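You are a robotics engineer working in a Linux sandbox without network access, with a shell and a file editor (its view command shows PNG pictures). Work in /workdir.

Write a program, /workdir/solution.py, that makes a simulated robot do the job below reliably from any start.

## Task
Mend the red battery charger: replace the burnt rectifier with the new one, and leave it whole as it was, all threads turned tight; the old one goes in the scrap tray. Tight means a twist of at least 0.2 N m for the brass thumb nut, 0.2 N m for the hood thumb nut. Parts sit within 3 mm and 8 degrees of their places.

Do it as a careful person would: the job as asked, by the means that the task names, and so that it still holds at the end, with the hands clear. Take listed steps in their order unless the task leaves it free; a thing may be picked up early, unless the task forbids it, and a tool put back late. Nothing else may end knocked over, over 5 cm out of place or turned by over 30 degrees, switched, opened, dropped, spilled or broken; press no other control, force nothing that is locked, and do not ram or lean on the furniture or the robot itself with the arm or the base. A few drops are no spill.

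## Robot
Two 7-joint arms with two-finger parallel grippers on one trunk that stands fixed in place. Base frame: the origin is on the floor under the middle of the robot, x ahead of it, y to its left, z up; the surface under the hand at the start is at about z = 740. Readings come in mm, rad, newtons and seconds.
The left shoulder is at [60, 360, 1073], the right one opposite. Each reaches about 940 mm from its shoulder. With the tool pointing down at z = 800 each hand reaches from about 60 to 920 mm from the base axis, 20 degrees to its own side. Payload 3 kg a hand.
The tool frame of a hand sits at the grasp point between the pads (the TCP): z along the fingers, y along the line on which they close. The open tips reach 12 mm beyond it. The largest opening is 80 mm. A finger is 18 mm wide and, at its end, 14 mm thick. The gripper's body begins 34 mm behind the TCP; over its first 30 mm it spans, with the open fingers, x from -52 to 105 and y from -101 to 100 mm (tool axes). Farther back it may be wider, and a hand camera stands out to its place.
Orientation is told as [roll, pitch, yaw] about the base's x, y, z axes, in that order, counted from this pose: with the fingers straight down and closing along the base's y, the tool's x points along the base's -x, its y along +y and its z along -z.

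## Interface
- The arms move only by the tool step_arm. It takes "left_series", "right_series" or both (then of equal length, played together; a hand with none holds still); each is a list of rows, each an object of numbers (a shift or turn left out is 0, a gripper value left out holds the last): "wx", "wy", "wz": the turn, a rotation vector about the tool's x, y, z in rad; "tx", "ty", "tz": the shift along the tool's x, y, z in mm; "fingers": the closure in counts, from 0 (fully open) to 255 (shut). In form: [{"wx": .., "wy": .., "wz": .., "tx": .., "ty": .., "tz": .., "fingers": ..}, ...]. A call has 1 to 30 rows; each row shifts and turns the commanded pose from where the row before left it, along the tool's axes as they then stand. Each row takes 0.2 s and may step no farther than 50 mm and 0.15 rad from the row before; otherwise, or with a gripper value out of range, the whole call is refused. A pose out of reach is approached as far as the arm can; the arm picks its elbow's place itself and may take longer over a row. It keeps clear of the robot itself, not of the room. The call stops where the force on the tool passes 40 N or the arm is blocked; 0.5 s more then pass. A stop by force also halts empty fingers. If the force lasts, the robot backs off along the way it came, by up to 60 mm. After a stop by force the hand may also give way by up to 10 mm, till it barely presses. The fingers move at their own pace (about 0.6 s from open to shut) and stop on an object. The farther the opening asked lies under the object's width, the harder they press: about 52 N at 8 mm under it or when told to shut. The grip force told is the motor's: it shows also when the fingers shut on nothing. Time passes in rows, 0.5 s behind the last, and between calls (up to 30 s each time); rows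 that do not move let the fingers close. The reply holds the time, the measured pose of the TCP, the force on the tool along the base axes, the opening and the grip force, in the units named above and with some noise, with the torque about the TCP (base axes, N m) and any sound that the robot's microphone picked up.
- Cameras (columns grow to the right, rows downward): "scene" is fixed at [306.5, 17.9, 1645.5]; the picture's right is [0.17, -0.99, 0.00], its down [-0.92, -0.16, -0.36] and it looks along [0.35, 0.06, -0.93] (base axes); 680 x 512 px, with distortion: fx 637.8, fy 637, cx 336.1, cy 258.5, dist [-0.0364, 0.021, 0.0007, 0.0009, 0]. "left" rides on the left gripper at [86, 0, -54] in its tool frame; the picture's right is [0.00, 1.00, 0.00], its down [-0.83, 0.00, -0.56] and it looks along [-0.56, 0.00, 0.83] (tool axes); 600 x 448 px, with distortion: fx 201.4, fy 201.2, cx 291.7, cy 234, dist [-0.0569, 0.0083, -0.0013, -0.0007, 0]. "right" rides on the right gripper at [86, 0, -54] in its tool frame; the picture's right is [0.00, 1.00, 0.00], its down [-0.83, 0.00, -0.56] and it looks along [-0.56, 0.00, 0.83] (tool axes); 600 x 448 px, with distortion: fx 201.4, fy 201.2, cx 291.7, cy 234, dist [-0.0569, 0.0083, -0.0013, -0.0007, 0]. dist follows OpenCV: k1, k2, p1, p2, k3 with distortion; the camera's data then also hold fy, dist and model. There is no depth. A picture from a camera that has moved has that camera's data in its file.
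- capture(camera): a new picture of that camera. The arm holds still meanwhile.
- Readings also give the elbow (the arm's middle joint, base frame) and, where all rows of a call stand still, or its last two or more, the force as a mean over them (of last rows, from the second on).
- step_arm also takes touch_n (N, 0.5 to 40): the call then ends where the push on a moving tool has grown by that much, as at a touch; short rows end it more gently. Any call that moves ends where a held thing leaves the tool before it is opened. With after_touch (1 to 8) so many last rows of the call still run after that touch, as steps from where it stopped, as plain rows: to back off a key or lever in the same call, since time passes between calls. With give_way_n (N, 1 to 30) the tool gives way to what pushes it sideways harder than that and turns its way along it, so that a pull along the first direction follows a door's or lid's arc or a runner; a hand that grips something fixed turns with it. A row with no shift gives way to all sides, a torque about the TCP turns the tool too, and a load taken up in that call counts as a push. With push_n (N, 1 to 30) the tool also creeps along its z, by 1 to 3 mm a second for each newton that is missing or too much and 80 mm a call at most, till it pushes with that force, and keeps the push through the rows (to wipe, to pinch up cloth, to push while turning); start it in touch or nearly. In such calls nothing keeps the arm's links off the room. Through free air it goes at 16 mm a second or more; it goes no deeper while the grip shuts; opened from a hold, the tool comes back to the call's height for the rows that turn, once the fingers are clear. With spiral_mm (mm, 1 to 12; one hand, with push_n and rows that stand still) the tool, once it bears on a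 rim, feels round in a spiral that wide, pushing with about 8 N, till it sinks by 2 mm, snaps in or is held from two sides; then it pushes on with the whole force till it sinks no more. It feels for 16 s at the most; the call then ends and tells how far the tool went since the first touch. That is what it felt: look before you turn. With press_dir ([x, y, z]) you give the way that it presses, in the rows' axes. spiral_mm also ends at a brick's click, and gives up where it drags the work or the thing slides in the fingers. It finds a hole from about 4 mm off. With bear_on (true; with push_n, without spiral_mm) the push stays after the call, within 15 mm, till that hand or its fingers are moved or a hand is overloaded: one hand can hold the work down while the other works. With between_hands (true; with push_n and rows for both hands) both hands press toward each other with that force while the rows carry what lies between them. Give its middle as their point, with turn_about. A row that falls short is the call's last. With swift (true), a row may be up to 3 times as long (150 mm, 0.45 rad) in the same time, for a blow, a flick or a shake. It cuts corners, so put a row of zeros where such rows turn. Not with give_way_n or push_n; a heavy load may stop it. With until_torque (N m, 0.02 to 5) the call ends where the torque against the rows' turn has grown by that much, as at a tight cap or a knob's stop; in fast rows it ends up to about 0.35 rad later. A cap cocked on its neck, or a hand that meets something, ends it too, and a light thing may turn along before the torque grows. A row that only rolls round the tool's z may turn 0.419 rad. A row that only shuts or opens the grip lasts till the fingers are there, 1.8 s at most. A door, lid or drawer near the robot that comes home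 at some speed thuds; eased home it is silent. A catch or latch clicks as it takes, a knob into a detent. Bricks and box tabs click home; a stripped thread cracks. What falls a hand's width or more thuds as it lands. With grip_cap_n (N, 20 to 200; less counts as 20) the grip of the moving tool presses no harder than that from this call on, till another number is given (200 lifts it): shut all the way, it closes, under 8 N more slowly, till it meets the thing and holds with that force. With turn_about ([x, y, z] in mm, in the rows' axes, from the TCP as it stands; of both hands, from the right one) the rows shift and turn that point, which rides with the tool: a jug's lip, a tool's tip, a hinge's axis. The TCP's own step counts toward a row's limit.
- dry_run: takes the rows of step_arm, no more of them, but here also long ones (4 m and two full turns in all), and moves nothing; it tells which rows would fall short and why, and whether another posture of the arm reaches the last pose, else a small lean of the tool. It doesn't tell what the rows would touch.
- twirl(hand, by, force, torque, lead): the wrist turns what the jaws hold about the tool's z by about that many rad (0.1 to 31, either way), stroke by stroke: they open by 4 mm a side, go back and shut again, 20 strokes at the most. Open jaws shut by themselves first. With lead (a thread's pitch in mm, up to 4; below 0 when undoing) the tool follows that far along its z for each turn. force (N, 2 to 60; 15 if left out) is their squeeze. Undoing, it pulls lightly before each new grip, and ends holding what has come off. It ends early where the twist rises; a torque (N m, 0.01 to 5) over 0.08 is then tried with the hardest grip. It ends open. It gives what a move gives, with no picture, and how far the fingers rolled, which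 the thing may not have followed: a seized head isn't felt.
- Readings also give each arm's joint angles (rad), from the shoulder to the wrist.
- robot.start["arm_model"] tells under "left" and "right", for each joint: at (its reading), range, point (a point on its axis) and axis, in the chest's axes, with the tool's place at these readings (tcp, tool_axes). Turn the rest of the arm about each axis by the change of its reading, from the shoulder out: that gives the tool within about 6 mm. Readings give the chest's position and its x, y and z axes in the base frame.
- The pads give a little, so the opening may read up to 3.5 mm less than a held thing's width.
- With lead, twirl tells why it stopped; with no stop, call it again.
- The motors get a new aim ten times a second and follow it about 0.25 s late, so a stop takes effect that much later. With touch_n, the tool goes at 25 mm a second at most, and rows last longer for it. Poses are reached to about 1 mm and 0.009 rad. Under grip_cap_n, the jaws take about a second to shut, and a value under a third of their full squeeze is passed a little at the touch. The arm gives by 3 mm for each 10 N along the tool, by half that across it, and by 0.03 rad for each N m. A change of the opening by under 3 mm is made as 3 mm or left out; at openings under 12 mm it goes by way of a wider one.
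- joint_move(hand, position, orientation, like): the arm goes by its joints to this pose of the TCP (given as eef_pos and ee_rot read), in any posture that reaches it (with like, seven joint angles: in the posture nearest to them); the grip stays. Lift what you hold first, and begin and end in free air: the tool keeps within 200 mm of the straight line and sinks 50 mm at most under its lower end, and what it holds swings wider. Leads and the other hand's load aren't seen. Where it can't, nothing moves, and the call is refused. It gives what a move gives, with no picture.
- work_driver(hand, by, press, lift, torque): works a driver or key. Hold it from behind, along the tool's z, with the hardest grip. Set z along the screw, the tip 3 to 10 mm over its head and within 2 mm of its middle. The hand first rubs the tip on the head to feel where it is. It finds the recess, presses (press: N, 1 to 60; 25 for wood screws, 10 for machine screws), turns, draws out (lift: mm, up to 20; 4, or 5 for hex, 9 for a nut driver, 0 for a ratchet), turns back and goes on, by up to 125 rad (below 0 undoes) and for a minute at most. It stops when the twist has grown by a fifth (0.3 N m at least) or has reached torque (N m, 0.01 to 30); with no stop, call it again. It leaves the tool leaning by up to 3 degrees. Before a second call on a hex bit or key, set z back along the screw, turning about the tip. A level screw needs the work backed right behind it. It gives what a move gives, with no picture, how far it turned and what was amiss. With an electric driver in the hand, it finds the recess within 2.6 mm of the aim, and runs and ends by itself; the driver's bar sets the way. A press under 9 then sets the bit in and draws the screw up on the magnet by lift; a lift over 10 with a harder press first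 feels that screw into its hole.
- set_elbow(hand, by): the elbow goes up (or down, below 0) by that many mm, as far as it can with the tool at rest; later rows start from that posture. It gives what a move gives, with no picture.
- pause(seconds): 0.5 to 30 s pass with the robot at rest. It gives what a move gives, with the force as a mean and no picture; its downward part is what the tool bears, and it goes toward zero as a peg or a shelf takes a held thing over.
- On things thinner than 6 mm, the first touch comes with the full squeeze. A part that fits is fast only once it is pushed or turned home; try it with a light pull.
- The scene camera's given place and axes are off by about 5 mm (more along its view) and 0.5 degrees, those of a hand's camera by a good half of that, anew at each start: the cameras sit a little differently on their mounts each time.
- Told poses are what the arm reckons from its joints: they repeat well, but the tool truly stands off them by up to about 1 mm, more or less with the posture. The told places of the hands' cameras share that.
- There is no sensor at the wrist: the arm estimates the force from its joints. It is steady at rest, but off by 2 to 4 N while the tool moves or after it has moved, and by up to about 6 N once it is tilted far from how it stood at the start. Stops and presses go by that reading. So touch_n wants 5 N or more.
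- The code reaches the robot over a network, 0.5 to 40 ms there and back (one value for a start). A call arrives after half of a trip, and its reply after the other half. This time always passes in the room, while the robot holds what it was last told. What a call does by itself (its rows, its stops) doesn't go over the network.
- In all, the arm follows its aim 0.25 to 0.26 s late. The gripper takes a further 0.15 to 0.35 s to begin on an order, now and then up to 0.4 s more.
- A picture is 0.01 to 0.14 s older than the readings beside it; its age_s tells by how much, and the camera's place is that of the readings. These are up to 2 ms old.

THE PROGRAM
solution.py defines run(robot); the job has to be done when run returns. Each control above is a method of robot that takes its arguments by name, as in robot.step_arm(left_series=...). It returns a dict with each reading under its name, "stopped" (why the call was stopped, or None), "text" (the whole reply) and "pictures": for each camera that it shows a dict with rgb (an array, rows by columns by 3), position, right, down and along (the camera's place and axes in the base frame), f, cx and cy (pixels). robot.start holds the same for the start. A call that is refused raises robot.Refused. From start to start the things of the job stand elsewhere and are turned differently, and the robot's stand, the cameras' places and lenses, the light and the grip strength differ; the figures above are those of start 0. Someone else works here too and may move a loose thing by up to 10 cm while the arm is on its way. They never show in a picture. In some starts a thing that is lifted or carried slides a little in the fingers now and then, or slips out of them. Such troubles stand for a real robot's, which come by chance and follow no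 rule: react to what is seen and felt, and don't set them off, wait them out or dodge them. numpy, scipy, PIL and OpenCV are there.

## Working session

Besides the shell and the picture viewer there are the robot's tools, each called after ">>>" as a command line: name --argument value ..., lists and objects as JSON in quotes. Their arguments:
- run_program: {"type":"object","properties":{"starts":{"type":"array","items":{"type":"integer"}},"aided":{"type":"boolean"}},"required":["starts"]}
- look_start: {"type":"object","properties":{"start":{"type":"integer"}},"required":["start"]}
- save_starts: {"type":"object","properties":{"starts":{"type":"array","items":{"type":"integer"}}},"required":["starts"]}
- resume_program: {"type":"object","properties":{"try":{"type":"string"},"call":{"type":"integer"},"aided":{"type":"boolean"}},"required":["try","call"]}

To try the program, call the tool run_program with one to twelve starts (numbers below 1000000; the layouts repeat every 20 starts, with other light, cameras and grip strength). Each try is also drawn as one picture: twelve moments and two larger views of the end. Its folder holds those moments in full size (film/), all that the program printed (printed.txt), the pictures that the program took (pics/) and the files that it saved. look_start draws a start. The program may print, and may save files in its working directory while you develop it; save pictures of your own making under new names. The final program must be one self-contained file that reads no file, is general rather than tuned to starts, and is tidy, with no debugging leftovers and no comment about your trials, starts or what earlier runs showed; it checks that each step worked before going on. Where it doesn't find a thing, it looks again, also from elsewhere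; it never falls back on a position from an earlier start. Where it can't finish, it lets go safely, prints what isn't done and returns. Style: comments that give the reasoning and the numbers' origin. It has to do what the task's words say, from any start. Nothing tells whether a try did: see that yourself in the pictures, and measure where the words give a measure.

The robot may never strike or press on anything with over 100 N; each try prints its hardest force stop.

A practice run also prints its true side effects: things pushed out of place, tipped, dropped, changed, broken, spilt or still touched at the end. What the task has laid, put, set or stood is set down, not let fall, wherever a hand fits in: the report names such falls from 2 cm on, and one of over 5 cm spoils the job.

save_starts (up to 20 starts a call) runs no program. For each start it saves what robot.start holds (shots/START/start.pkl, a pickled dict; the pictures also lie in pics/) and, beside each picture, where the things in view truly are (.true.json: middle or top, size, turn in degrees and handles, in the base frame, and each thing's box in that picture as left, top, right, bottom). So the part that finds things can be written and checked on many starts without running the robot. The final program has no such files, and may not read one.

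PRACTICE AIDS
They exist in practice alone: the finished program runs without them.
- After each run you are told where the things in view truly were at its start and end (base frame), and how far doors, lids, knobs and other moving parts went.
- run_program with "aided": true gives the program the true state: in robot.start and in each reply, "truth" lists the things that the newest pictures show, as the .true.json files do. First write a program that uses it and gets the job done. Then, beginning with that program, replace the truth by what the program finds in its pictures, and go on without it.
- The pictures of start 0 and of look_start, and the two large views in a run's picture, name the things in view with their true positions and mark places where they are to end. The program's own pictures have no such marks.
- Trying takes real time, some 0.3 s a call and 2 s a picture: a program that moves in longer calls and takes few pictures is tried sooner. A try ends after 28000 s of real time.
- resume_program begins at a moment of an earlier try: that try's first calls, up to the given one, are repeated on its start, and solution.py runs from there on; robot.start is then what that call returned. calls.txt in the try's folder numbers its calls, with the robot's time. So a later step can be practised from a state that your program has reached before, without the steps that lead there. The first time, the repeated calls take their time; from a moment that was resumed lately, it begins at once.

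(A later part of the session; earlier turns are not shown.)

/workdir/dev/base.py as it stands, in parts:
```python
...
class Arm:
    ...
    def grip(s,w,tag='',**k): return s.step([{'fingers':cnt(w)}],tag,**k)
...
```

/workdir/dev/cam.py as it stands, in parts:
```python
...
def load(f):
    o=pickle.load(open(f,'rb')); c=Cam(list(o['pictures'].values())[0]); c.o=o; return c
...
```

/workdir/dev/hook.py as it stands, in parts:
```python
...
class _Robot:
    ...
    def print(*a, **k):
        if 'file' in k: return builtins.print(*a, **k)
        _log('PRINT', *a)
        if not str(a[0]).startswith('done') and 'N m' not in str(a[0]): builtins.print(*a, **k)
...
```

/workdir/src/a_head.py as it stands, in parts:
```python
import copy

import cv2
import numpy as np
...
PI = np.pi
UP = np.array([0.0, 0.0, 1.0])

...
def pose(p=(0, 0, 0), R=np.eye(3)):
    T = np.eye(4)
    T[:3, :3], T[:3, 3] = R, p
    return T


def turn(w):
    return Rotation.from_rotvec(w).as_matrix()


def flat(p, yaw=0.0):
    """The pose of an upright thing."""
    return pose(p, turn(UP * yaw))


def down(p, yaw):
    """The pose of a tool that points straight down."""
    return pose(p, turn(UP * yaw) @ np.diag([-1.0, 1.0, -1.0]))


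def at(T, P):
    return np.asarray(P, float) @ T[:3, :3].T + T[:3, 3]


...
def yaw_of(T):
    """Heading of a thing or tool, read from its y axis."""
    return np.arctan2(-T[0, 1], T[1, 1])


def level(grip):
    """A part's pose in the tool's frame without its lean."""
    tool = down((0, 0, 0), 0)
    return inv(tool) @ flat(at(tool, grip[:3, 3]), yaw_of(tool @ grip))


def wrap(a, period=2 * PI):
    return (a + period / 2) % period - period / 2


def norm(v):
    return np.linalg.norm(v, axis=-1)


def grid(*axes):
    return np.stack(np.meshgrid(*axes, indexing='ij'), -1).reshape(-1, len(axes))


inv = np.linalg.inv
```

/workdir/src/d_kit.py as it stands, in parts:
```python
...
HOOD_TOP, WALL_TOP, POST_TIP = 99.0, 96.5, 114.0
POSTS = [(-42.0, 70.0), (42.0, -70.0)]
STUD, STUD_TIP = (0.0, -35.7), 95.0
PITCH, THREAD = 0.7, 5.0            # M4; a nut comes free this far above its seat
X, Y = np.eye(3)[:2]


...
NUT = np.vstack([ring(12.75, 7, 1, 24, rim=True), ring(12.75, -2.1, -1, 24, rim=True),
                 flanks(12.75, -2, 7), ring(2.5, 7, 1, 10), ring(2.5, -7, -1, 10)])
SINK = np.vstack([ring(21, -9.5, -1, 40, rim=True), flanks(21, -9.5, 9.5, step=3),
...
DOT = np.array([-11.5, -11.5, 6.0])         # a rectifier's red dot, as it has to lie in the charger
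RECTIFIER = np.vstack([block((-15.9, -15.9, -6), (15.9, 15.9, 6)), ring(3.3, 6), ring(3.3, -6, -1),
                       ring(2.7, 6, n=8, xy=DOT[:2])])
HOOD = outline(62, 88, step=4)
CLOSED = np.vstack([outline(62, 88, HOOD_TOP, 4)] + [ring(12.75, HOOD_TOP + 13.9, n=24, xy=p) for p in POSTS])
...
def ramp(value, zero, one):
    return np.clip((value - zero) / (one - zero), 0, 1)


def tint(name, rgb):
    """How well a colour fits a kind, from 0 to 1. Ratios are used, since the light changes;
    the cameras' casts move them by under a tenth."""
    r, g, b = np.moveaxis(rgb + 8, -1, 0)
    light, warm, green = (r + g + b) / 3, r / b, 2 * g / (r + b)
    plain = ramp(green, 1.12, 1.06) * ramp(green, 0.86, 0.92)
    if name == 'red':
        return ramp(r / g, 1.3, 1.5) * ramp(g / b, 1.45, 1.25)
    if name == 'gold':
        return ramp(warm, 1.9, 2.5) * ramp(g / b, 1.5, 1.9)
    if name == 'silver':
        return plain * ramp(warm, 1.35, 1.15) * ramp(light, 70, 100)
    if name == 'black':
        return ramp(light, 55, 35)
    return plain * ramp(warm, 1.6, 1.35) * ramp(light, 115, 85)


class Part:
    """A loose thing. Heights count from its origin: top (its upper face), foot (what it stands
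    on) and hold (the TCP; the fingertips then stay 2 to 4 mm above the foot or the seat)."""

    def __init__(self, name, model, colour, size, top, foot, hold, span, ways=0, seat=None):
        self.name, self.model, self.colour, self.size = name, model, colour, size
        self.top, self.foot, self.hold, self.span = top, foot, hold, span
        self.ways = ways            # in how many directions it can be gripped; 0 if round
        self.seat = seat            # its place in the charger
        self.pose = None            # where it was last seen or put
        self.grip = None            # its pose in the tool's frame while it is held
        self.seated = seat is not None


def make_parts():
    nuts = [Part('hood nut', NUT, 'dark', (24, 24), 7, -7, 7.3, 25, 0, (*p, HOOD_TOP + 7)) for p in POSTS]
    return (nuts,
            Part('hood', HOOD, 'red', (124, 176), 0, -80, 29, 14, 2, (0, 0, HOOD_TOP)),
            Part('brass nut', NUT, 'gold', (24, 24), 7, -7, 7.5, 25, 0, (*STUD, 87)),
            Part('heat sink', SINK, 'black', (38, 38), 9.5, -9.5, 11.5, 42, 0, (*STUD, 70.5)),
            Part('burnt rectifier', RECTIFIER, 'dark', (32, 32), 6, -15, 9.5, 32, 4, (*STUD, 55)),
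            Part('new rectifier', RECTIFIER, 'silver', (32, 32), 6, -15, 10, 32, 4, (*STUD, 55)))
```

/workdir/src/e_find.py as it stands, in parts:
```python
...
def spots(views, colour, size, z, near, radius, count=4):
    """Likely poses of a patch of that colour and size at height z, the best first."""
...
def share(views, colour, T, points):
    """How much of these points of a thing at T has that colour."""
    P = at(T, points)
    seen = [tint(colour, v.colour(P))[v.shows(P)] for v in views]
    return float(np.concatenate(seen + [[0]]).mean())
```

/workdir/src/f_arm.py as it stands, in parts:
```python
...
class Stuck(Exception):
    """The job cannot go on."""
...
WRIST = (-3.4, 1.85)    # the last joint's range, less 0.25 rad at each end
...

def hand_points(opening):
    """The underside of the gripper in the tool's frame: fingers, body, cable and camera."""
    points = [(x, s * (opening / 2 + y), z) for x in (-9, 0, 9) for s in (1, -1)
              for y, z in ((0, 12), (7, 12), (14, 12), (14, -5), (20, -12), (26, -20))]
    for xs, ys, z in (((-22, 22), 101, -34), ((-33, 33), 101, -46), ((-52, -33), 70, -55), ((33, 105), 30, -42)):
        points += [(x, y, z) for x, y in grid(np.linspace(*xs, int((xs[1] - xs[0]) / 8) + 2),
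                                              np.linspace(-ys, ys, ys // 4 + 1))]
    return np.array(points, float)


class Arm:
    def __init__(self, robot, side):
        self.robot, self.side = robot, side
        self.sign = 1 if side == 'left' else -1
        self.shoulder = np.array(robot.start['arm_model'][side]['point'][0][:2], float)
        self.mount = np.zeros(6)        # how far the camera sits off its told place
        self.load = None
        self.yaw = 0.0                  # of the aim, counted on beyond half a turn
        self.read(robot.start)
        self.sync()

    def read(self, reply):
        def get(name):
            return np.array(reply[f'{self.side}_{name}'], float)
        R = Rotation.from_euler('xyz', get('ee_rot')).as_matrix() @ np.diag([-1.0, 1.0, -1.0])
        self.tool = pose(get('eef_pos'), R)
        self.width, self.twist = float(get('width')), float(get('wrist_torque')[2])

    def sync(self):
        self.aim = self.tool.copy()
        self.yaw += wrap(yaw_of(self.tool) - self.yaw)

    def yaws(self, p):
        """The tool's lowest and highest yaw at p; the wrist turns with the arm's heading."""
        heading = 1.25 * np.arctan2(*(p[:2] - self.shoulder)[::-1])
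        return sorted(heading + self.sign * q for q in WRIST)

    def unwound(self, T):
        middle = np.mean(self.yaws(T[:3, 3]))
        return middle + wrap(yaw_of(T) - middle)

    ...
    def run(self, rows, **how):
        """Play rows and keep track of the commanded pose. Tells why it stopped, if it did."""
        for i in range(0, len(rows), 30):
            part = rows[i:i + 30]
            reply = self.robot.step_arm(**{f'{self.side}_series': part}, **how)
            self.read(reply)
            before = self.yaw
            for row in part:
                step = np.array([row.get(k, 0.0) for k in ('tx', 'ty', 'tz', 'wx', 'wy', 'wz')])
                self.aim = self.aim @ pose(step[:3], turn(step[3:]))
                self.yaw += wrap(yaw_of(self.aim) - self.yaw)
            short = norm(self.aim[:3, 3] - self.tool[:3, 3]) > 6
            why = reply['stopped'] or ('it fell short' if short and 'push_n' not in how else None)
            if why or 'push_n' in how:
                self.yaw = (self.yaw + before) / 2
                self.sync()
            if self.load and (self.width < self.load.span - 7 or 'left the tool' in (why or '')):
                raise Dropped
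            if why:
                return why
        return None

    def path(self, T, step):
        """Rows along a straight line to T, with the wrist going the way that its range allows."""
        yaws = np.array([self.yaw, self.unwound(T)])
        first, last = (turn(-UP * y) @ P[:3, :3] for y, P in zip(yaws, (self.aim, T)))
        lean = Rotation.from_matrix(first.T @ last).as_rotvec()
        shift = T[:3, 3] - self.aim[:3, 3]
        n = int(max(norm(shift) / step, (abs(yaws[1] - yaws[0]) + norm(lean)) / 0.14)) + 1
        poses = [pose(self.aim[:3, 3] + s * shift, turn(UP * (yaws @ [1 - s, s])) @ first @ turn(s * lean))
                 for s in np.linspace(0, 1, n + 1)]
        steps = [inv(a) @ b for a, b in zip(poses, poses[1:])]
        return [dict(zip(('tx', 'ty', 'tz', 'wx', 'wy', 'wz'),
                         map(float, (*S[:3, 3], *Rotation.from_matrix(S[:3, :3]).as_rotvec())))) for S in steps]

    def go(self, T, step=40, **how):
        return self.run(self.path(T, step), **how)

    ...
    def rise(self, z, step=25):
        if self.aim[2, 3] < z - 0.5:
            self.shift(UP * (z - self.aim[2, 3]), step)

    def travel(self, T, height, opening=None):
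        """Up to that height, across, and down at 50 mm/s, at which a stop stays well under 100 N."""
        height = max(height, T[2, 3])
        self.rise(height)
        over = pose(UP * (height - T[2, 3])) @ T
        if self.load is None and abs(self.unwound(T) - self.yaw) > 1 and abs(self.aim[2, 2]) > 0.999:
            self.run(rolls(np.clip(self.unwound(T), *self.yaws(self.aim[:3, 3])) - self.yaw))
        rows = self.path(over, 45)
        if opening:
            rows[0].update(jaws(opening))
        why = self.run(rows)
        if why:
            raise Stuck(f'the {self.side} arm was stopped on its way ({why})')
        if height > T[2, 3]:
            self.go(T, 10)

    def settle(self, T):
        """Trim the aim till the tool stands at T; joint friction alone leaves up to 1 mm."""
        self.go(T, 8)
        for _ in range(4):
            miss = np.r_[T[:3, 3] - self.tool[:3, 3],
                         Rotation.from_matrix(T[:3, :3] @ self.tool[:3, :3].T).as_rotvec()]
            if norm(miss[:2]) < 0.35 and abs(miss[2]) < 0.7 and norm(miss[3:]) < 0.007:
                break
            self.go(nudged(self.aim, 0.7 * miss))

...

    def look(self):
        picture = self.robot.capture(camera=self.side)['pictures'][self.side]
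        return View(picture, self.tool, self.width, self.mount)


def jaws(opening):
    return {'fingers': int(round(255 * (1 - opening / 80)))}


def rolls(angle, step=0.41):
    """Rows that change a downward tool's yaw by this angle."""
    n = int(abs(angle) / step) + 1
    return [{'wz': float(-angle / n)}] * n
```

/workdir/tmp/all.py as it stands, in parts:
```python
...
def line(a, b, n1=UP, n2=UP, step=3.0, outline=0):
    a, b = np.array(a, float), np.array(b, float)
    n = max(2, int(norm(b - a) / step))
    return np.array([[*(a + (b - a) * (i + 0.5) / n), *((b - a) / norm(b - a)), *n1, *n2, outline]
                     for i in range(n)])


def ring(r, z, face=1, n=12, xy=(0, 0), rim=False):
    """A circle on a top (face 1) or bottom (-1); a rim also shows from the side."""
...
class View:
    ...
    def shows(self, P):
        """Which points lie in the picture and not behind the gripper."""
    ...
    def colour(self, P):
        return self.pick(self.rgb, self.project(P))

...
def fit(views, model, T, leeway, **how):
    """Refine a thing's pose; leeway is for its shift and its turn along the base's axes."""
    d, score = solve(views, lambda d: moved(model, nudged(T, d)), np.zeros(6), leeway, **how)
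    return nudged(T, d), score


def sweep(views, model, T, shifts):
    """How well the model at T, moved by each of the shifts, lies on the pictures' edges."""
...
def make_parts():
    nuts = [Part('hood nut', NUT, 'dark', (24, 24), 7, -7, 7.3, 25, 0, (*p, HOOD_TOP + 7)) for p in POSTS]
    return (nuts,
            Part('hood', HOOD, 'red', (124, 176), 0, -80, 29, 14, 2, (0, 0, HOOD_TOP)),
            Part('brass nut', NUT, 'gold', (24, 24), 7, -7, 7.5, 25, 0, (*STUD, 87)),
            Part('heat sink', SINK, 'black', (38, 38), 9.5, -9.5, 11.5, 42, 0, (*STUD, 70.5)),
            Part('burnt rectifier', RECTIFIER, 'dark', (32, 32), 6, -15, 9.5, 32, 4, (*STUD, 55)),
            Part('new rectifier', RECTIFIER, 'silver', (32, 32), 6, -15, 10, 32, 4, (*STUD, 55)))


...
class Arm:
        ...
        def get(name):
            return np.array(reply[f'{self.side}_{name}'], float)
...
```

```bash
cd /workdir && head -32 runs/021_start22/log.txt | cut -c1-600; grep -n 'tcp\|PRINT' runs/021_start22/log.txt | tail -3 | cut -c1-200;  grep 'touch_n' runs/021_start22/log.txt | cut -c1-170; ls runs/021_start22/pics
```

```text
[   1    2.9]    . r 8  [420.3, -509.9, 1079.6] [0.003, 0.0, -0.002] F [-0.7, 0.5, 0.4] Tz 0.24 w 80.1 q -0.12 -0.51 -0.26 2.54 -0.13 1.10 -0.28  
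[   2    5.3]    . l 6  [420.8, 508.8, 1080.9] [0.0, 0.0, 0.0] F [0.4, 0.7, 1.8] Tz -0.05 w 80.1 q -0.12 -0.51 -0.25 2.54 -0.13 1.10 -0.28  
[   3    6.8]    . r 1  [419.9, -510.8, 1079.6] [0.003, 0.0, -0.002] F [-0.5, 0.5, -0.3] Tz 0.3 w 80.1 q -0.12 -0.51 -0.26 2.54 -0.13 1.10 -0.28  
[   4    8.9]    . r 8  [419.7, -510.8, 1079.5] [-0.003, 0.0, 2.917] F [-1.6, 0.2, 0.2] Tz 0.1 w 80.1 q 0.46 -0.69 -0.76 2.52 -0.49 1.21 -2.90  
[   5   13.4]    . r 16  [669.5, 117.4, 1001.1] [0.0, 0.0, -2.386] F [-0.5, 0.3, -0.5] Tz 0.1 w 80.1 q 0.87 0.90 -0.39 0.93 0.31 1.36 -3.35  
[   6   14.8]    . r 4  [669.3, 117.0, 1001.0] [0.0, -0.004, 2.396] F [0.3, -0.2, -0.2] Tz 0.17 w 80.1 q 0.97 0.94 -0.60 0.93 0.48 1.39 -1.90  
[   7   16.3]    . r 1  [670.2, 117.4, 1000.0] [0.0, -0.004, 2.4] F [-0.2, -0.8, 0.2] Tz 0.19 w 80.1 q 0.96 0.94 -0.59 0.92 0.48 1.39 -1.91  
[   8   17.6]    . r 4  [669.9, 117.1, 999.9] [0.002, 0.002, 0.791] F [0.3, -0.9, 0.2] Tz 0.12 w 80.1 q 1.04 1.00 -0.78 0.91 0.64 1.44 -0.35  
[   9   18.3]    . r 1  [669.9, 117.2, 1000.1] [0.004, 0.0, 0.797] F [0.0, -0.7, 0.0] Tz 0.19 w 80.1 q 1.04 1.00 -0.78 0.91 0.64 1.43 -0.35  
[  10   19.6]    . r 4  [669.8, 117.4, 1000.2] [0.005, 0.0, -0.708] F [-0.4, -0.4, -0.5] Tz 0.27 w 80.1 q 1.10 1.05 -0.93 0.91 0.78 1.46 1.11  
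[  11   20.3]    . r 1  [669.7, 117.2, 1000.4] [0.005, 0.0, -0.702] F [-0.4, -0.6, -0.5] Tz 0.33 w 80.1 q 1.10 1.05 -0.93 0.91 0.78 1.46 1.11  
[  12   24.0]    . r 16  [419.2, -510.5, 1079.3] [0.002, 0.0, 0.004] F [0.7, 1.2, 0.0] Tz 0.13 w 80.1 q 2.05 0.61 -2.52 2.53 0.38 1.16 -0.72  
[  13   25.3]    . r 4  [419.3, -510.3, 1079.9] [0.004, 0.002, 1.58] F [0.6, 0.3, -0.6] Tz 0.08 w 80.1 q 2.30 0.54 -2.74 2.54 0.22 1.12 -2.16  
[  14   28.4]    . r 13  [722.2, -65.5, 950.0] [0.0, 0.003, 1.569] F [-0.3, -1.3, 0.9] Tz 0.28 w 80.1 q 2.86 -1.01 -2.06 1.35 -0.89 1.30 -0.74  
[  15   28.4]    , dry_run {} None ['right hand would fall short: row 2, 3, 4 (row 2: joint 1 at its end (1 is at the shoulder); short by 26.0 mm and 0.0 rad; another posture of the arm reaches the last pose)'] 
[  15   28.4] PRINT DRY dict_keys(['stopped', 'text', 'right hand would fall short', 'truth', 'pictures']) right hand would fall short: row 2, 3, 4 (row 2: joint 1 at its end (1 is at the shoulder); short by 26.0 mm and 0.0 rad; another posture of the arm reaches the last pose)
[  16   28.4]    , dry_run {} None ['right hand would fall short: row 1 (row 1: the arm is stretched; short by 151.0 mm and 0.0 rad; no clear posture reaches the last pose from here)'] 
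[  16   28.4] PRINT DRY right hand would fall short: row 1 (row 1: the arm is stretched; short by 151.0 mm and 0.0 rad; no clear posture reaches the last pose from here)
[  17   34.3]    , joint_move {'hand': 'right', 'position': [722.2, -65.5, 950.0], 'orientation': [-1.1102230246251565e-16, 0.0029999999999998916, 1.569], 'like': [0.4, 0.4, 0, 1.8, 0, 1.0, -1.0]} None [] 0.40 0.67 0.03 1.41 -0.02 1.07 -1.13
[  18   35.7]    . r 4  [670.9, 86.9, 949.2] [0.0, 0.003, 1.572] F [-0.7, -0.2, 0.1] Tz 0.13 w 80.1 q 0.58 0.80 0.07 1.18 -0.06 1.16 -0.91  
[  19   36.8]    . r 3  [671.9, 85.6, 999.4] [0.004, 0.0, 1.571] F [1.3, -0.1, -0.1] Tz 0.03 w 80.1 q 0.58 0.77 0.08 1.11 -0.06 1.27 -0.92  
[  20   41.0]    . r 15  [422.3, -510.0, 1079.6] [0.001, 0.007, 0.005] F [0.0, 0.0, 0.3] Tz 0.22 w 80.1 q -0.01 -0.51 -0.35 2.53 -0.19 1.11 -0.24  
[  21   44.9]    . r 13  [430.4, -61.6, 900.4] [0.002, 0.005, 1.571] F [-0.2, -0.5, 0.9] Tz 0.15 w 80.1 q 0.66 0.08 0.02 2.48 -0.01 0.59 -0.89  
[  22   47.4]    . r 6  [429.9, -60.7, 800.9] [0.002, 0.007, 1.571] F [-0.3, -0.5, 0.3] Tz 0.2 w 80.1 q 0.70 0.34 -0.01 2.46 0.00 0.34 -0.89  
[  23   48.5]    . r 1  [430.4, -61.2, 800.8] [0.007, 0.002, 1.569] F [-0.1, -0.1, 0.5] Tz 0.11 w 30.3 q 0.68 0.34 -0.01 2.46 0.02 0.35 -0.90  
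[  24   51.9]    . r 16 {'touch_n': 6} [430.7, -61.2, 752.7] [0.005, 0.002, 1.569] F [-0.4, -0.3, 1.3] Tz 0.11 w 30.3 q 0.68 0.48 0.00 2.42 0.01 0.24 -0.90 STOP stopped in row 15 (right hand): the force on the tool changed by as much as was asked; the commanded pose now  
[  24   51.9] PRINT yaw 1.6 tilt 0 toolz [-0.01, -0.0, -1.0] tcp 12.7 lowest 0.5 [ -9. -29.  12.] stopped in row 15 (right hand): the force on the tool change
[  25   53.6]    . r 6  [428.8, -61.5, 900.0] [0.004, -0.002, 1.569] F [-1.0, 0.2, 0.1] Tz 0.07 w 30.3 q 0.66 0.07 0.02 2.48 0.01 0.59 -0.89  
[  26   54.7]    . r 3  [428.9, -59.9, 899.5] [-0.003, -0.352, 1.574] F [0.1, -0.8, -0.7] Tz 0.05 w 30.3 q 0.58 0.05 0.10 2.57 0.75 0.39 -1.57  
[  27   56.2]    . r 5  [429.3, -59.1, 799.9] [-0.003, -0.349, 1.576] F [0.5, -0.1, 0.8] Tz 0.16 w 30.3 q 0.55 0.35 0.18 2.46 1.13 0.22 -1.95  
[  28   56.9]    . r 1  [429.1, -59.5, 799.9] [-0.002, -0.349, 1.574] F [0.8, -0.6, 0.5] Tz 0.2 w 30.3 q 0.55 0.35 0.18 2.46 1.13 0.22 -1.95  
[  29   60.3]    . r 16 {'touch_n': 6} [429.0, -59.6, 754.7] [-0.002, -0.347, 1.574] F [-1.1, -1.0, 0.7] Tz 0.3 w 30.3 q 0.48 0.50 0.27 2.38 1.29 0.14 -2.14 STOP stopped in row 14 (right hand): the force on the tool changed by as much as was asked; the commanded pose now  
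123:[ 110  191.0] PRINT yaw 3.1 tilt 52 toolz [0.79, -0.01, -0.62] tcp 14.7 lowest 0.1 [ -9. -29.  12.] stopped in row 14 (right hand): the force on the tool change
129:[ 115  198.9] PRINT yaw 3.1 tilt 58 toolz [0.85, 0.0, -0.53] tcp 20.9 lowest 5.8 [-52.  70. -55.] stopped in row 12 (right hand): the force on the tool change
130:[ 117  198.9] PRINT steps done 0 real 107 s
[  24   51.9]    . r 16 {'touch_n': 6} [430.7, -61.2, 752.7] [0.005, 0.002, 1.569] F [-0.4, -0.3, 1.3] Tz 0.11 w 30.3 q 0.68 0.48 0.00 2.42 0.01 0.24 -0.90 STOP stopped i
[  29   60.3]    . r 16 {'touch_n': 6} [429.0, -59.6, 754.7] [-0.002, -0.347, 1.574] F [-1.1, -1.0, 0.7] Tz 0.3 w 30.3 q 0.48 0.50 0.27 2.38 1.29 0.14 -2.14 STOP stopped 
[  34   68.3]    . r 16 {'touch_n': 6} [430.3, -59.9, 755.2] [0.002, -0.454, 1.571] F [-1.3, -2.0, -0.1] Tz 0.08 w 30.3 q 0.54 0.49 0.17 2.36 1.56 0.27 -2.41 STOP stopped
[  39   76.5]    . r 16 {'touch_n': 6} [429.9, -60.9, 755.5] [-0.003, -0.524, 1.572] F [0.4, -2.7, 0.5] Tz 0.26 w 30.3 q 0.52 0.49 0.16 2.36 1.68 0.34 -2.55 STOP stopped 
[  46   84.7]    . r 16 {'touch_n': 6} [430.4, -59.4, 755.3] [0.002, -0.597, 1.569] F [-1.3, -1.3, -0.3] Tz 0.23 w 30.3 q 0.50 0.49 0.15 2.36 1.74 0.41 -2.63 STOP stopped
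[  51   94.5]    . r 16 {'touch_n': 6} [430.5, -59.2, 755.5] [-0.005, 0.52, 1.566] F [-0.6, 1.3, 3.0] Tz 0.12 w 30.3 q 0.77 0.58 0.01 2.14 -0.50 0.87 -0.38 STOP stopped i
[  56  102.8]    . r 16 {'touch_n': 6} [429.6, -59.4, 755.3] [0.0, 0.792, 1.574] F [0.1, -0.2, 1.9] Tz -0.01 w 30.3 q 0.83 0.70 0.02 1.96 -0.55 1.19 -0.33 STOP stopped in
[  61  111.0]    . r 16 {'touch_n': 6} [429.7, -60.7, 754.9] [0.0, 0.906, 1.571] F [-1.9, 0.2, 1.2] Tz 0.34 w 30.3 q 0.84 0.76 0.04 1.88 -0.57 1.33 -0.31 STOP stopped in 
[  66  118.9]    . r 16 {'touch_n': 6} [430.1, -60.2, 760.3] [0.002, 1.009, 1.573] F [-1.7, 0.0, 4.0] Tz 0.18 w 30.3 q 0.85 0.81 0.05 1.80 -0.59 1.46 -0.30 STOP stopped i
[  73  126.5]    . r 16 {'touch_n': 6} [431.0, -58.9, 767.3] [0.003, 1.114, 1.573] F [-0.5, -0.4, 1.9] Tz 0.16 w 30.3 q 0.87 0.86 0.06 1.72 -0.61 1.59 -0.30 STOP stopped 
[  78  137.6]    . r 16 {'touch_n': 6} [429.3, -60.0, 755.7] [-0.005, 0.7, -0.005] F [-0.9, -2.3, 0.5] Tz -0.24 w 30.3 q 0.61 0.68 -0.05 1.97 0.42 1.16 0.26 STOP stopped 
[  83  145.9]    . r 16 {'touch_n': 6} [429.8, -60.5, 755.3] [0.002, 0.799, 0.0] F [-1.1, -1.2, 0.8] Tz 0.02 w 30.3 q 0.59 0.73 -0.05 1.89 0.43 1.28 0.25 STOP stopped in 
[  88  154.2]    . r 16 {'touch_n': 6} [430.0, -59.8, 755.3] [-0.005, 0.907, -0.004] F [-1.1, -1.9, -0.2] Tz -0.1 w 30.3 q 0.56 0.80 -0.04 1.79 0.43 1.41 0.25 STOP stoppe
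[  93  162.0]    . r 16 {'touch_n': 6} [430.6, -60.6, 761.0] [0.002, 1.016, 0.002] F [-0.4, -2.3, -1.1] Tz -0.24 w 30.3 q 0.53 0.86 -0.03 1.70 0.44 1.55 0.25 STOP stopped
[ 100  174.8]    . r 16 {'touch_n': 6} [430.7, -60.3, 755.4] [0.005, 0.701, -3.136] F [-1.5, -0.5, 1.8] Tz 0.35 w 30.3 q 0.63 0.48 0.09 2.39 -2.11 0.56 -0.40 STOP stopped
[ 105  182.9]    . r 16 {'touch_n': 6} [429.4, -60.1, 755.2] [-0.003, 0.803, 3.142] F [-2.2, -0.9, 3.7] Tz 0.28 w 30.3 q 0.65 0.49 0.12 2.42 -2.16 0.69 -0.31 STOP stopped
[ 110  191.0]    . r 16 {'touch_n': 6} [429.7, -59.8, 754.7] [0.005, 0.904, 3.141] F [-2.9, -1.1, 3.4] Tz 0.57 w 30.3 q 0.66 0.51 0.15 2.44 -2.18 0.84 -0.26 STOP stopped 
[ 115  198.9]    . r 16 {'touch_n': 6} [429.7, -60.5, 760.9] [-0.005, 1.012, 3.14] F [-2.1, -1.9, 1.0] Tz 0.53 w 30.3 q 0.68 0.52 0.18 2.47 -2.20 0.98 -0.21 STOP stopped 
000_left.json
000_left.png
000_right.json
000_right.png
000_scene.json
000_scene.png
051_scene.json
051_scene.png
052_right.json
052_right.png
084_scene.json
084_scene.png
085_right.json
085_right.png
116_scene.json
116_scene.png
117_right.json
117_right.png
141_scene.json
141_scene.png
142_right.json
142_right.png
```

```bash
cd /workdir && for d in runs/019* runs/020*; do echo -n "${d#runs/}: "; grep 'check_grip' $d/log.txt | sed 's/.*check_grip //; s/ world.*//; s/ = [0-9.]* / /; s/new rectifier/new/; s/heat sink/sink/; s/ y[-0-9.]*//; s/  */ /g' | tr '\n' ';'; echo; done; grep -h 'STOP' runs/020_start35/log.txt | grep -v 'changed by as much\|torque\|twist' | cut -c1-250
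```

```text
019_start20: new [ 0.5 0.4 10.6] t0.6;sink [-0.4 0.3 12. ] t0.1;brass nut [0. 0.2 7.8] t0.1;hood [ 0.4 0.2 31.8] t0.1;hood nut [-11.7 0. 17.8] t40.1;hood nut [0.4 0. 7.4] t0.1;hood nut [0.4 0.1 7.5] t0.3;
019_start21: new [-1.2 0.2 10. ] t0.9;sink [ 0.9 0.2 11.8] t0.5;brass nut [1.3 0.1 7.8] t0.2;hood [ 0.6 0.3 29.2] t0.4;hood nut [0.4 0.2 7.4] t0.3;hood nut [-0.4 0. 7.3] t0.5;
019_start23: new [-2.7 -0.2 14.2] t0.3;sink [ 0.2 -0. 11.4] t1.3;brass nut [1. 0. 8.1] t0.9;hood [-0. -0.2 28.5] t0.2;hood nut [ 1. -0. 7.3] t0.6;hood nut [0.7 0.1 7.5] t0.6;
019_start25: 
020_start22: 
020_start24: 
020_start26: new [ 0.9 0.1 10.2] t1.5;sink [-0.5 0.2 12.3] t1.0;brass nut [-0.6 0.3 7.6] t0.4;hood [-0.6 0.2 28.5] t0.3;hood nut [0.3 0.1 6.7] t0.1;hood nut [ 0.3 -0.3 7.9] t0.2;
020_start30: 
020_start31: new [ 0.4 0. 10.3] t0.3;sink [-0.5 -0.2 11.7] t0.3;brass nut [-0.2 -0.2 7.6] t0.3;hood [ 0.4 -0.2 29.9] t0.2;hood nut [-0.8 -0. 8.2] t0.6;hood nut [-1.6 -0.3 7.7] t0.1;
020_start32: 
020_start33: 
020_start34: 
020_start35: new [-0.2 0.2 9.9] t3.3;sink [-1.2 0.2 11.1] t0.7;brass nut [0.1 0.3 6.7] t0.3;hood [-0.5 -0.2 28.8] t0.2;hood nut [-0.6 0.5 7.1] t0.3;
020_start36: new [ 0.3 0. 10.1] t0.6;sink [-0.8 0.3 12.3] t1.2;brass nut [-0.9 0.3 6.7] t0.4;hood [ 0.5 0.4 27.4] t0.3;hood nut [ 0.8 -0.1 8. ] t0.7;hood nut [-0.7 0. 6.6] t0.5;
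020_start45: new [ 0.7 -0.1 9.9] t0.2;sink [-0.8 0.1 12.3] t1.4;brass nut [ 1.3 -0. 7.2] t1.3;hood [-0.7 0.2 30.4] t0.3;hood nut [ 1.6 -0.3 7.5] t1.0;hood nut [ 1.3 -0.1 7.7] t0.8;
020_start48: 
[  23   35.3]    . r 10 {'touch_n': 6} [453.6, 0.4, 752.3] [0.0, -0.003, 0.777] F [0.8, -1.4, 2.1] Tz 0.06 w 29.6 j7 -0.016 STOP stopped in row 9 (right hand): the force on the tool passed its limit at 40 N (the readings are from after the 
[ 394  698.3]    . r 3 {'push_n': 8, 'spiral_mm': 4} [580.9, 90.4, 858.5] [0.002, 0.005, -0.615] F [-0.5, 1.1, 1.2] Tz 0.01 w 23.5 j7 1.52 STOP stopped in row 3 (right hand): it sank and bears again, or is held from two sides; the commanded pose is n
```

```bash
cd /workdir && python - <<'E'
import json,glob,collections
seen=collections.defaultdict(list)
for d in sorted(glob.glob('shots/*'),key=lambda s:int(s.split('/')[1])):
    things={}
    for f in glob.glob(d+'/**/*.true.json',recursive=True):
        j=json.load(open(f))
        for t in (j if isinstance(j,list) else j.get('things',j.get('truth',[]))):
            if 'centre' in t: things[t['name']]=t
    H=things.get('charger hood',{}).get('centre',[0,0,0])
    for n,t in things.items():
        if not any(k in n for k in('charger','nut','rectifier','scrap','board','lead plate','plate stand')):
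            seen[n].append((int(d.split('/')[1]),int(t['centre'][0]-H[0]),int(t['centre'][1]-H[1]),[int(x) for x in t['size']],int(t['foot_top_z'][1])))
for n,l in seen.items(): print(n,l[:4],len(l))
E
grep -h 'N m' runs/020*/log.txt runs/019*/log.txt | grep PRINT | sed 's/.*PRINT //' | cut -c1-36 | tr '\n' ';'
```

```text
folded blue t-shirt [(0, 76, 411, [286, 372, 20], 762), (1, 68, 408, [286, 372, 20], 781), (3, 68, 408, [286, 372, 20], 781), (4, 75, 411, [286, 372, 20], 762)] 12
six-cell battery case [(6, -15, -655, [179, 86, 92], 832), (18, -15, -655, [179, 86, 92], 832)] 2
brass nut: about 0.37 N m 0.94055082;hood nut: about 0.38 N m 1.074841936;hood nut: about 0.38 N m 0.916756632;brass nut: about 0.39 N m 0.79971818;hood nut: about 0.38 N m 0.726505372;hood nut: about 0.38 N m 0.799601833;brass nut: about 0.43 N m 0.80044855;brass nut: about 0.38 N m 0.77309615;hood nut: about 0.48 N m 0.996405403;hood nut: about 0.44 N m 0.811278586;brass nut: about 0.38 N m 0.79994376;hood nut: about 0.36 N m 0.800298045;hood nut: about 0.39 N m 0.782546270;
```

```bash
cd /workdir && grep -c 'find_charger = False' runs/0{19,20}*/log.txt | tr '\n' ' '; cp -r src tmp/src_v1 && python - <<'E'
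import re
# ---- a_head
s=open('src/a_head.py').read()
s=s.replace("import copy\n","import copy\nfrom itertools import islice, product\n")
s=s.replace("UP = np.array([0.0, 0.0, 1.0])","X, Y, UP = np.eye(3)")
s=s.replace('''def down(p, yaw):
    """The pose of a tool that points straight down."""
    return pose(p, turn(UP * yaw) @ np.diag([-1.0, 1.0, -1.0]))
''','''def down(p, yaw, pitch=0.0):
    """The pose of a tool that points down, or is pitched from there about the line on which the
    fingers close; a pitch above 0 raises the camera."""
    return pose(p, turn(UP * yaw) @ np.diag([-1.0, 1.0, -1.0]) @ turn(Y * pitch))
''')
s=s.replace('''def level(grip):''','''def tilt_of(T):
    return np.arccos(np.clip(T[2, 2], -1, 1))


def angle_between(A, B):
    return Rotation.from_matrix(A[:3, :3].T @ B[:3, :3]).magnitude()


def level(grip):''')
open('src/a_head.py','w').write(s)

# ---- d_kit
s=open('src/d_kit.py').read()
s=s.replace("X, Y = np.eye(3)[:2]\n","")
s=s.replace("ring(2.5, 7, 1, 10), ring(2.5, -7, -1, 10)])","ring(2.5, 7, 1, 10), ring(2.5, -7, -1, 10), ring(6.5, -7, -1, 16)])")
s=s.replace("""                       ring(2.7, 6, n=8, xy=DOT[:2])])""","""                       ring(2.7, 6, n=8, xy=DOT[:2])]
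                      + [line((*p, -15), (*p, -6), -UP, -UP, 4) for p in grid((-10, 10), (-10, 10))])""")
s=s.replace('''    on) and hold (the TCP; the fingertips then stay 2 to 4 mm above the foot or the seat)."""

    def __init__(self, name, model, colour, size, top, foot, hold, span, ways=0, seat=None):
        self.name, self.model, self.colour, self.size = name, model, colour, size
        self.top, self.foot, self.hold, self.span = top, foot, hold, span
''','''    on), hold (the TCP; the fingertips then stay 2 to 4 mm above the foot or the seat) and core
    (the middle of what the pads press on)."""

    def __init__(self, name, model, colour, size, top, foot, hold, span, ways, seat, core=0.0):
        self.name, self.model, self.colour, self.size = name, model, colour, size
        self.top, self.foot, self.hold, self.span, self.core = top, foot, hold, span, core
        rim = model[:, :3]
        self.hull = np.vstack([rim, rim + UP * foot] if model is HOOD else [rim, UP * foot])
''')
s=s.replace("self.seated = seat is not None","self.seated = True")
s=s.replace("(*p, HOOD_TOP + 7)) for p in POSTS]","(*p, HOOD_TOP + 7), 2.5) for p in POSTS]").replace("(*STUD, 87)),","(*STUD, 87), 2.5),")
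s=s.replace("return plain * ramp(warm, 1.6, 1.35) * ramp(light, 115, 85)","return plain * ramp(warm, 1.6, 1.35) * ramp(light, 190, 85)     # dark things glint grey")
open('src/d_kit.py','w').write(s)

# ---- f_arm
s=open('src/f_arm.py').read()
a=s.index('def hand_points'); b=s.index('class Arm')
s=s[:a]+'''def slab(xs, ys, z):
    return grid(*[np.linspace(lo, hi, int((hi - lo) / 7) + 2) for lo, hi in (xs, ys)], (z,))


# The gripper's body, its cable plug, the camera and the wrist, as points in the tool's frame.
BODY = np.vstack([slab((-22, 22), (-101, 101), -34), slab((-33, 33), (-101, 101), -46),
                  slab((-52, -33), (-70, 70), -45), slab((33, 105), (-30, 30), -44)]
                 + [slab((x, x), (-y, y), z) for x, y in ((-52, 70), (-33, 101), (105, 30)) for z in (-60, -75, -90)]
                 + [ring(r, z, n=40)[:, :3] for r, z in ((50, -105), (55, -135), (60, -165), (130, -207))])
FINGER = np.array([(x, y, z) for x in (-9, -4.5, 0, 4.5, 9)
                   for y, z in ((0, 12), (4, 12), (9, 12), (14, 12), (0, 3), (7, 3), (14, 3), (0, -5), (7, -5), (14, -5),
                                (0, -12), (10, -12), (20, -12), (0, -22), (13, -22), (26, -20))])


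def hand_points(opening):
    finger = FINGER + Y * opening / 2
    return np.vstack([finger, finger * [1, -1, 1], BODY])


'''+s[b:]
s=s.replace("""        self.load = None
""","""        self.load = None
        self.empty = 0.0                # the opening to which the fingers go if the load leaves them
""")
s=s.replace("""float(get('wrist_torque')[2])
""","""float(get('wrist_torque')[2])
        self.joints = get('joint angles')
""")
s=s.replace("""    def yaws(self, p):
        \"\"\"The tool's lowest and highest yaw at p; the wrist turns with the arm's heading.\"\"\"
        heading = 1.25 * np.arctan2(*(p[:2] - self.shoulder)[::-1])
        return sorted(heading + self.sign * q for q in WRIST)
""","""    def heading(self, p):
        return np.arctan2(*(p[:2] - self.shoulder)[::-1])

    def yaws(self, p):
        \"\"\"The tool's lowest and highest yaw at p; the wrist turns with the arm's heading, and a
        little more as the elbow swings out.\"\"\"
        return sorted(1.25 * self.heading(p) + self.sign * q for q in WRIST)
""")
s=s.replace("self.width < self.load.span - 7","self.width < self.empty + 2")
a=s.index('    def path('); b=s.index('    def go(')
s=s[:a]+'''    def path(self, T, step, start=None, swing=0.14):
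        """Rows along a straight line to T, with the wrist going the way that its range allows."""
        yaws = np.array([self.yaw if start is None else self.unwound(start), self.unwound(T)])
        start = self.aim if start is None else start
        first, last = (turn(-UP * y) @ P[:3, :3] for y, P in zip(yaws, (start, T)))
        lean = Rotation.from_matrix(first.T @ last).as_rotvec()
        shift = T[:3, 3] - start[:3, 3]
        n = int(max(norm(shift) / step, (abs(yaws[1] - yaws[0]) + norm(lean)) / swing)) + 1
        poses = [pose(start[:3, 3] + s * shift, turn(UP * (yaws @ [1 - s, s])) @ first @ turn(s * lean))
                 for s in np.linspace(0, 1, n + 1)]
        steps = [inv(a) @ b for a, b in zip(poses, poses[1:])]
        return [dict(zip(('tx', 'ty', 'tz', 'wx', 'wy', 'wz'),
                         map(float, (*S[:3, 3], *Rotation.from_matrix(S[:3, :3]).as_rotvec())))) for S in steps]

    def could_visit(self, stops, height):
        """Ask the robot whether the arm can dip down to these poses, one after the other, from that height."""
        poses = [P for T in stops for P in (lifted(T, height), T, lifted(T, height))][:-1]
        rows = [row for start, T in zip([None] + poses, poses) for row in self.path(T, 300, start, 0.7)]
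        return 'fall short' not in self.robot.dry_run(**{f'{self.side}_series': rows[:30]})['text']

'''+s[b:]
a=s.index('    def travel('); b=s.index('    def settle(')
s=s[:a]+'''    def untwist(self, height):
        """Passing over the shoulder, or through a stretched wrist, can leave two joints turned against
        each other, and one of them then runs out of range. Take up the plain posture again, high
        enough for the 50 mm by which the tool may sink meanwhile."""
        self.rise(height)
        heading = self.heading(self.aim[:3, 3])
        like = [-self.sign * heading, 0.4, 0, 1.8, 0, 1.0, self.sign * (self.yaw - heading)]
        angles = Rotation.from_matrix(self.aim[:3, :3] @ np.diag([-1.0, 1.0, -1.0])).as_euler('xyz')
        try:
            self.read(self.robot.joint_move(hand=self.side, position=self.aim[:3, 3].tolist(),
                                            orientation=angles.tolist(), like=[float(q) for q in like]))
        except self.robot.Refused:
            return
        self.sync()

    def travel(self, T, height, opening=None):
        """Up to that height, across, and down at 50 mm/s, at which a stop stays well under 100 N."""
        height = max(height, T[2, 3])
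        plumb = self.aim[2, 2] < -0.999
        if self.load is None and plumb and np.abs(self.joints[[2, 4]]).max() > 1.3:
            self.untwist(height + 130)
        self.rise(height)
        if self.load is None and plumb and abs(self.unwound(T) - self.yaw) > 1:
            self.run(rolls(np.clip(self.unwound(T), *self.yaws(self.aim[:3, 3])) - self.yaw))
        rows = self.path(lifted(T, height), 45)
        if opening:
            rows[0].update(jaws(opening))
        if self.run(rows):
            self.untwist(height + 130)
            why = self.go(lifted(T, self.aim[2, 3]), 45)
            if why:
                raise Stuck(f'the {self.side} arm was stopped on its way ({why})')
        if self.aim[2, 3] > T[2, 3] + 0.1:
            self.go(T, 10)

'''+s[b:]
s=s.replace('''    def look(self):''','''    def grip(self, least, force):
        """Shut on something at least that wide. The fingers are told to stop 10 mm under that, which
        gives the full force, yet keeps them off the stud if the part should leave them."""
        self.empty = max(least - 10, 0)
        self.run([jaws(self.empty), {}], grip_cap_n=force)

    def look(self):''')
s=s.replace('''def jaws(opening):''','''def lifted(T, z):
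    return pose((*T[:2, 3], z), T[:3, :3])


def jaws(opening):''')
s=s.replace("return {'fingers': int(round(255 * (1 - opening / 80)))}","return {'fingers': int(round(255 * (1 - min(opening, 80) / 80)))}")
open('src/f_arm.py','w').write(s)
E
cat >> src/e_find.py <<'E'


def lies(part):
    """Orientations that cover every way for a small part to lie, stand or lean."""
    alike = 6 if part.ways else 1           # a square repeats after 90 degrees, a disc at once
    return [turn(UP * k * PI / 12) @ turn(X * tilt) for tilt in np.radians([0, 180, 90, 50, 135])
            for k in range(alike if tilt % PI == 0 else 24)]


def locate(views, part, floors, ground):
    """The best fit of a small part that lies any way up on one of these points, and how sure that is."""
    seen = np.array([ground.in_sight(v, floors + 10 * UP) for v in views])
    patch = floors[:, None] + grid((-4, 4), (-4, 4), (10,))
    likely = sum(tint(part.colour, v.colour(patch)).mean(1) * s for v, s in zip(views, seen))
    keep = likely > 0.3 * np.maximum(seen.sum(0), 1)
    floors, seen = floors[keep], seen[:, keep]
    if not len(floors):
        return None, 0.0
    tries = []
    for R in lies(part):
        T = pose(-UP * (part.hull @ R[2]).min(), R)
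        scores = sum(sweep([v], part.model[::2], T, floors) * s for v, s in zip(views, seen))
        scores /= np.maximum(seen.sum(0), 2)
        k = scores.argmax()
        tries.append((scores[k], pose(floors[k]) @ T, [v for v, s in zip(views, seen[:, k]) if s]))
    fits = []
    for _, T, some in sorted(tries, key=lambda t: -t[0])[:14]:
        # Left free to lean, a wrong model bends itself onto more edges; so it has to gain a fifth by that.
        for leeway, weight in (([2, 2, 0.5, 0, 0, 0.1], 1.0), ([2, 2, 2, 0.15, 0.15, 0.1], 0.83)):
            T, score = fit(some, part.model, T, leeway)
            inner = 0.7 * part.hull + 0.3 * part.core * UP
            fits.append((T, score * weight * min(1, len(some) / 2) * (0.6 + 0.4 * share(some, part.colour, T, inner))))
    return max(fits, key=lambda f: f[1])


def locate_hood(views, hood, near, table, heading):
    """The hood near a point, on the table or askew on the chassis, and how sure that is. It looks the
    same from both ends, so it is taken to have turned by less than a quarter from that heading."""
    fits = []
    for z in table + np.array([80, HOOD_TOP, 120, 140]):
        for T in spots(views, 'red', hood.size, z, near, 200, 1):
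            T = flat(T[:3, 3], heading + wrap(yaw_of(T) - heading, PI))
            fits.append(fit(views, HOOD, T, [8, 8, 4, 0, 0, 0.1], reaches=(10, 8, 6, 4, 3, 2, 2, 1.5)))
            for lean in grid((-0.3, 0, 0.3), (-0.3, 0, 0.3), (0,)):
                askew, score = fit(views, HOOD, T @ pose(R=turn(lean)), [15, 15, 15, 0.2, 0.2, 0.1],
                                   reaches=(16, 14, 12, 10, 8, 6, 4, 3, 2, 2, 1.5))
                fits.append((askew, 0.83 * score))
    top = grid(np.arange(-50, 51, 20), np.arange(-75, 76, 15), (0,))
    return max(((T, s * ramp(share(views, 'red', T, top), 0.3, 0.6)) for T, s in fits), key=lambda f: f[1], default=(None, 0))


# ---------------------------------------------------------------- what is in the way

class Ground:
    """A map of the bench in cells of 1 mm: the heights of the known things, grown by a margin, and
    the places where something unknown stands (neither a known thing nor bare table shows there)."""

    HALF = 450
    UNKNOWN = 125           # how high unknown things are taken to be

    def __init__(self, middle, bare, blocks, margin=0.0):
        self.table, self.corner = middle[2], middle[:2] - self.HALF
        self.z = np.full((2 * self.HALF + 1,) * 2, self.table, np.float32)
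        for T, (x0, y0), (x1, y1), top in sorted(blocks, key=lambda b: b[3]):
            x0, y0, x1, y1 = x0 - margin, y0 - margin, x1 + margin, y1 + margin
            corners = at(T, [(x0, y0, 0), (x1, y0, 0), (x1, y1, 0), (x0, y1, 0)])[:, :2] - self.corner
            cv2.fillConvexPoly(self.z, np.round(corners[:, ::-1]).astype(np.int32), float(top))
        bare = cv2.resize(bare, self.z.shape, interpolation=cv2.INTER_NEAREST) > 0
        known = self.z > self.table + 1
        self.unknown = ~bare & ~known
        self.gaps = cv2.distanceTransform(np.pad(bare & ~known, 1).astype(np.uint8), cv2.DIST_L2, 5)[1:-1, 1:-1]

    def cells(self, P):
        i = np.clip(np.round(P[..., :2] - self.corner).astype(int), 0, 2 * self.HALF)
        return i[..., 0], i[..., 1]

    def height(self, P):
        return self.z[self.cells(P)]

    def room(self, P):
        """How far these points lie from the nearest thing."""
        return self.gaps[self.cells(P)]

    def clearance(self, tool, opening):
        """How far the gripper stays above the known things, and how much of it hangs low over others."""
        P = at(tool, hand_points(opening))
        cells = self.cells(P)
        return (P[:, 2] - self.z[cells]).min(), np.mean(self.unknown[cells] & (P[:, 2] < self.table + self.UNKNOWN))

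    def in_sight(self, view, P):
        rays = P[:, None] + np.linspace(0.07, 0.65, 80)[:, None] * (view.eye - P[:, None])
        return view.shows(P) & (self.height(rays) < rays[..., 2]).all(1)
E
```

```text
runs/019_start20/log.txt:0 runs/019_start21/log.txt:0 runs/019_start23/log.txt:0 runs/019_start25/log.txt:0 runs/020_start22/log.txt:0 runs/020_start24/log.txt:0 runs/020_start26/log.txt:0 runs/020_start30/log.txt:0 runs/020_start31/log.txt:0 runs/020_start32/log.txt:0 runs/020_start33/log.txt:0 runs/020_start34/log.txt:0 runs/020_start35/log.txt:0 runs/020_start36/log.txt:0 runs/020_start45/log.txt:1 runs/020_start48/log.txt:0 
```

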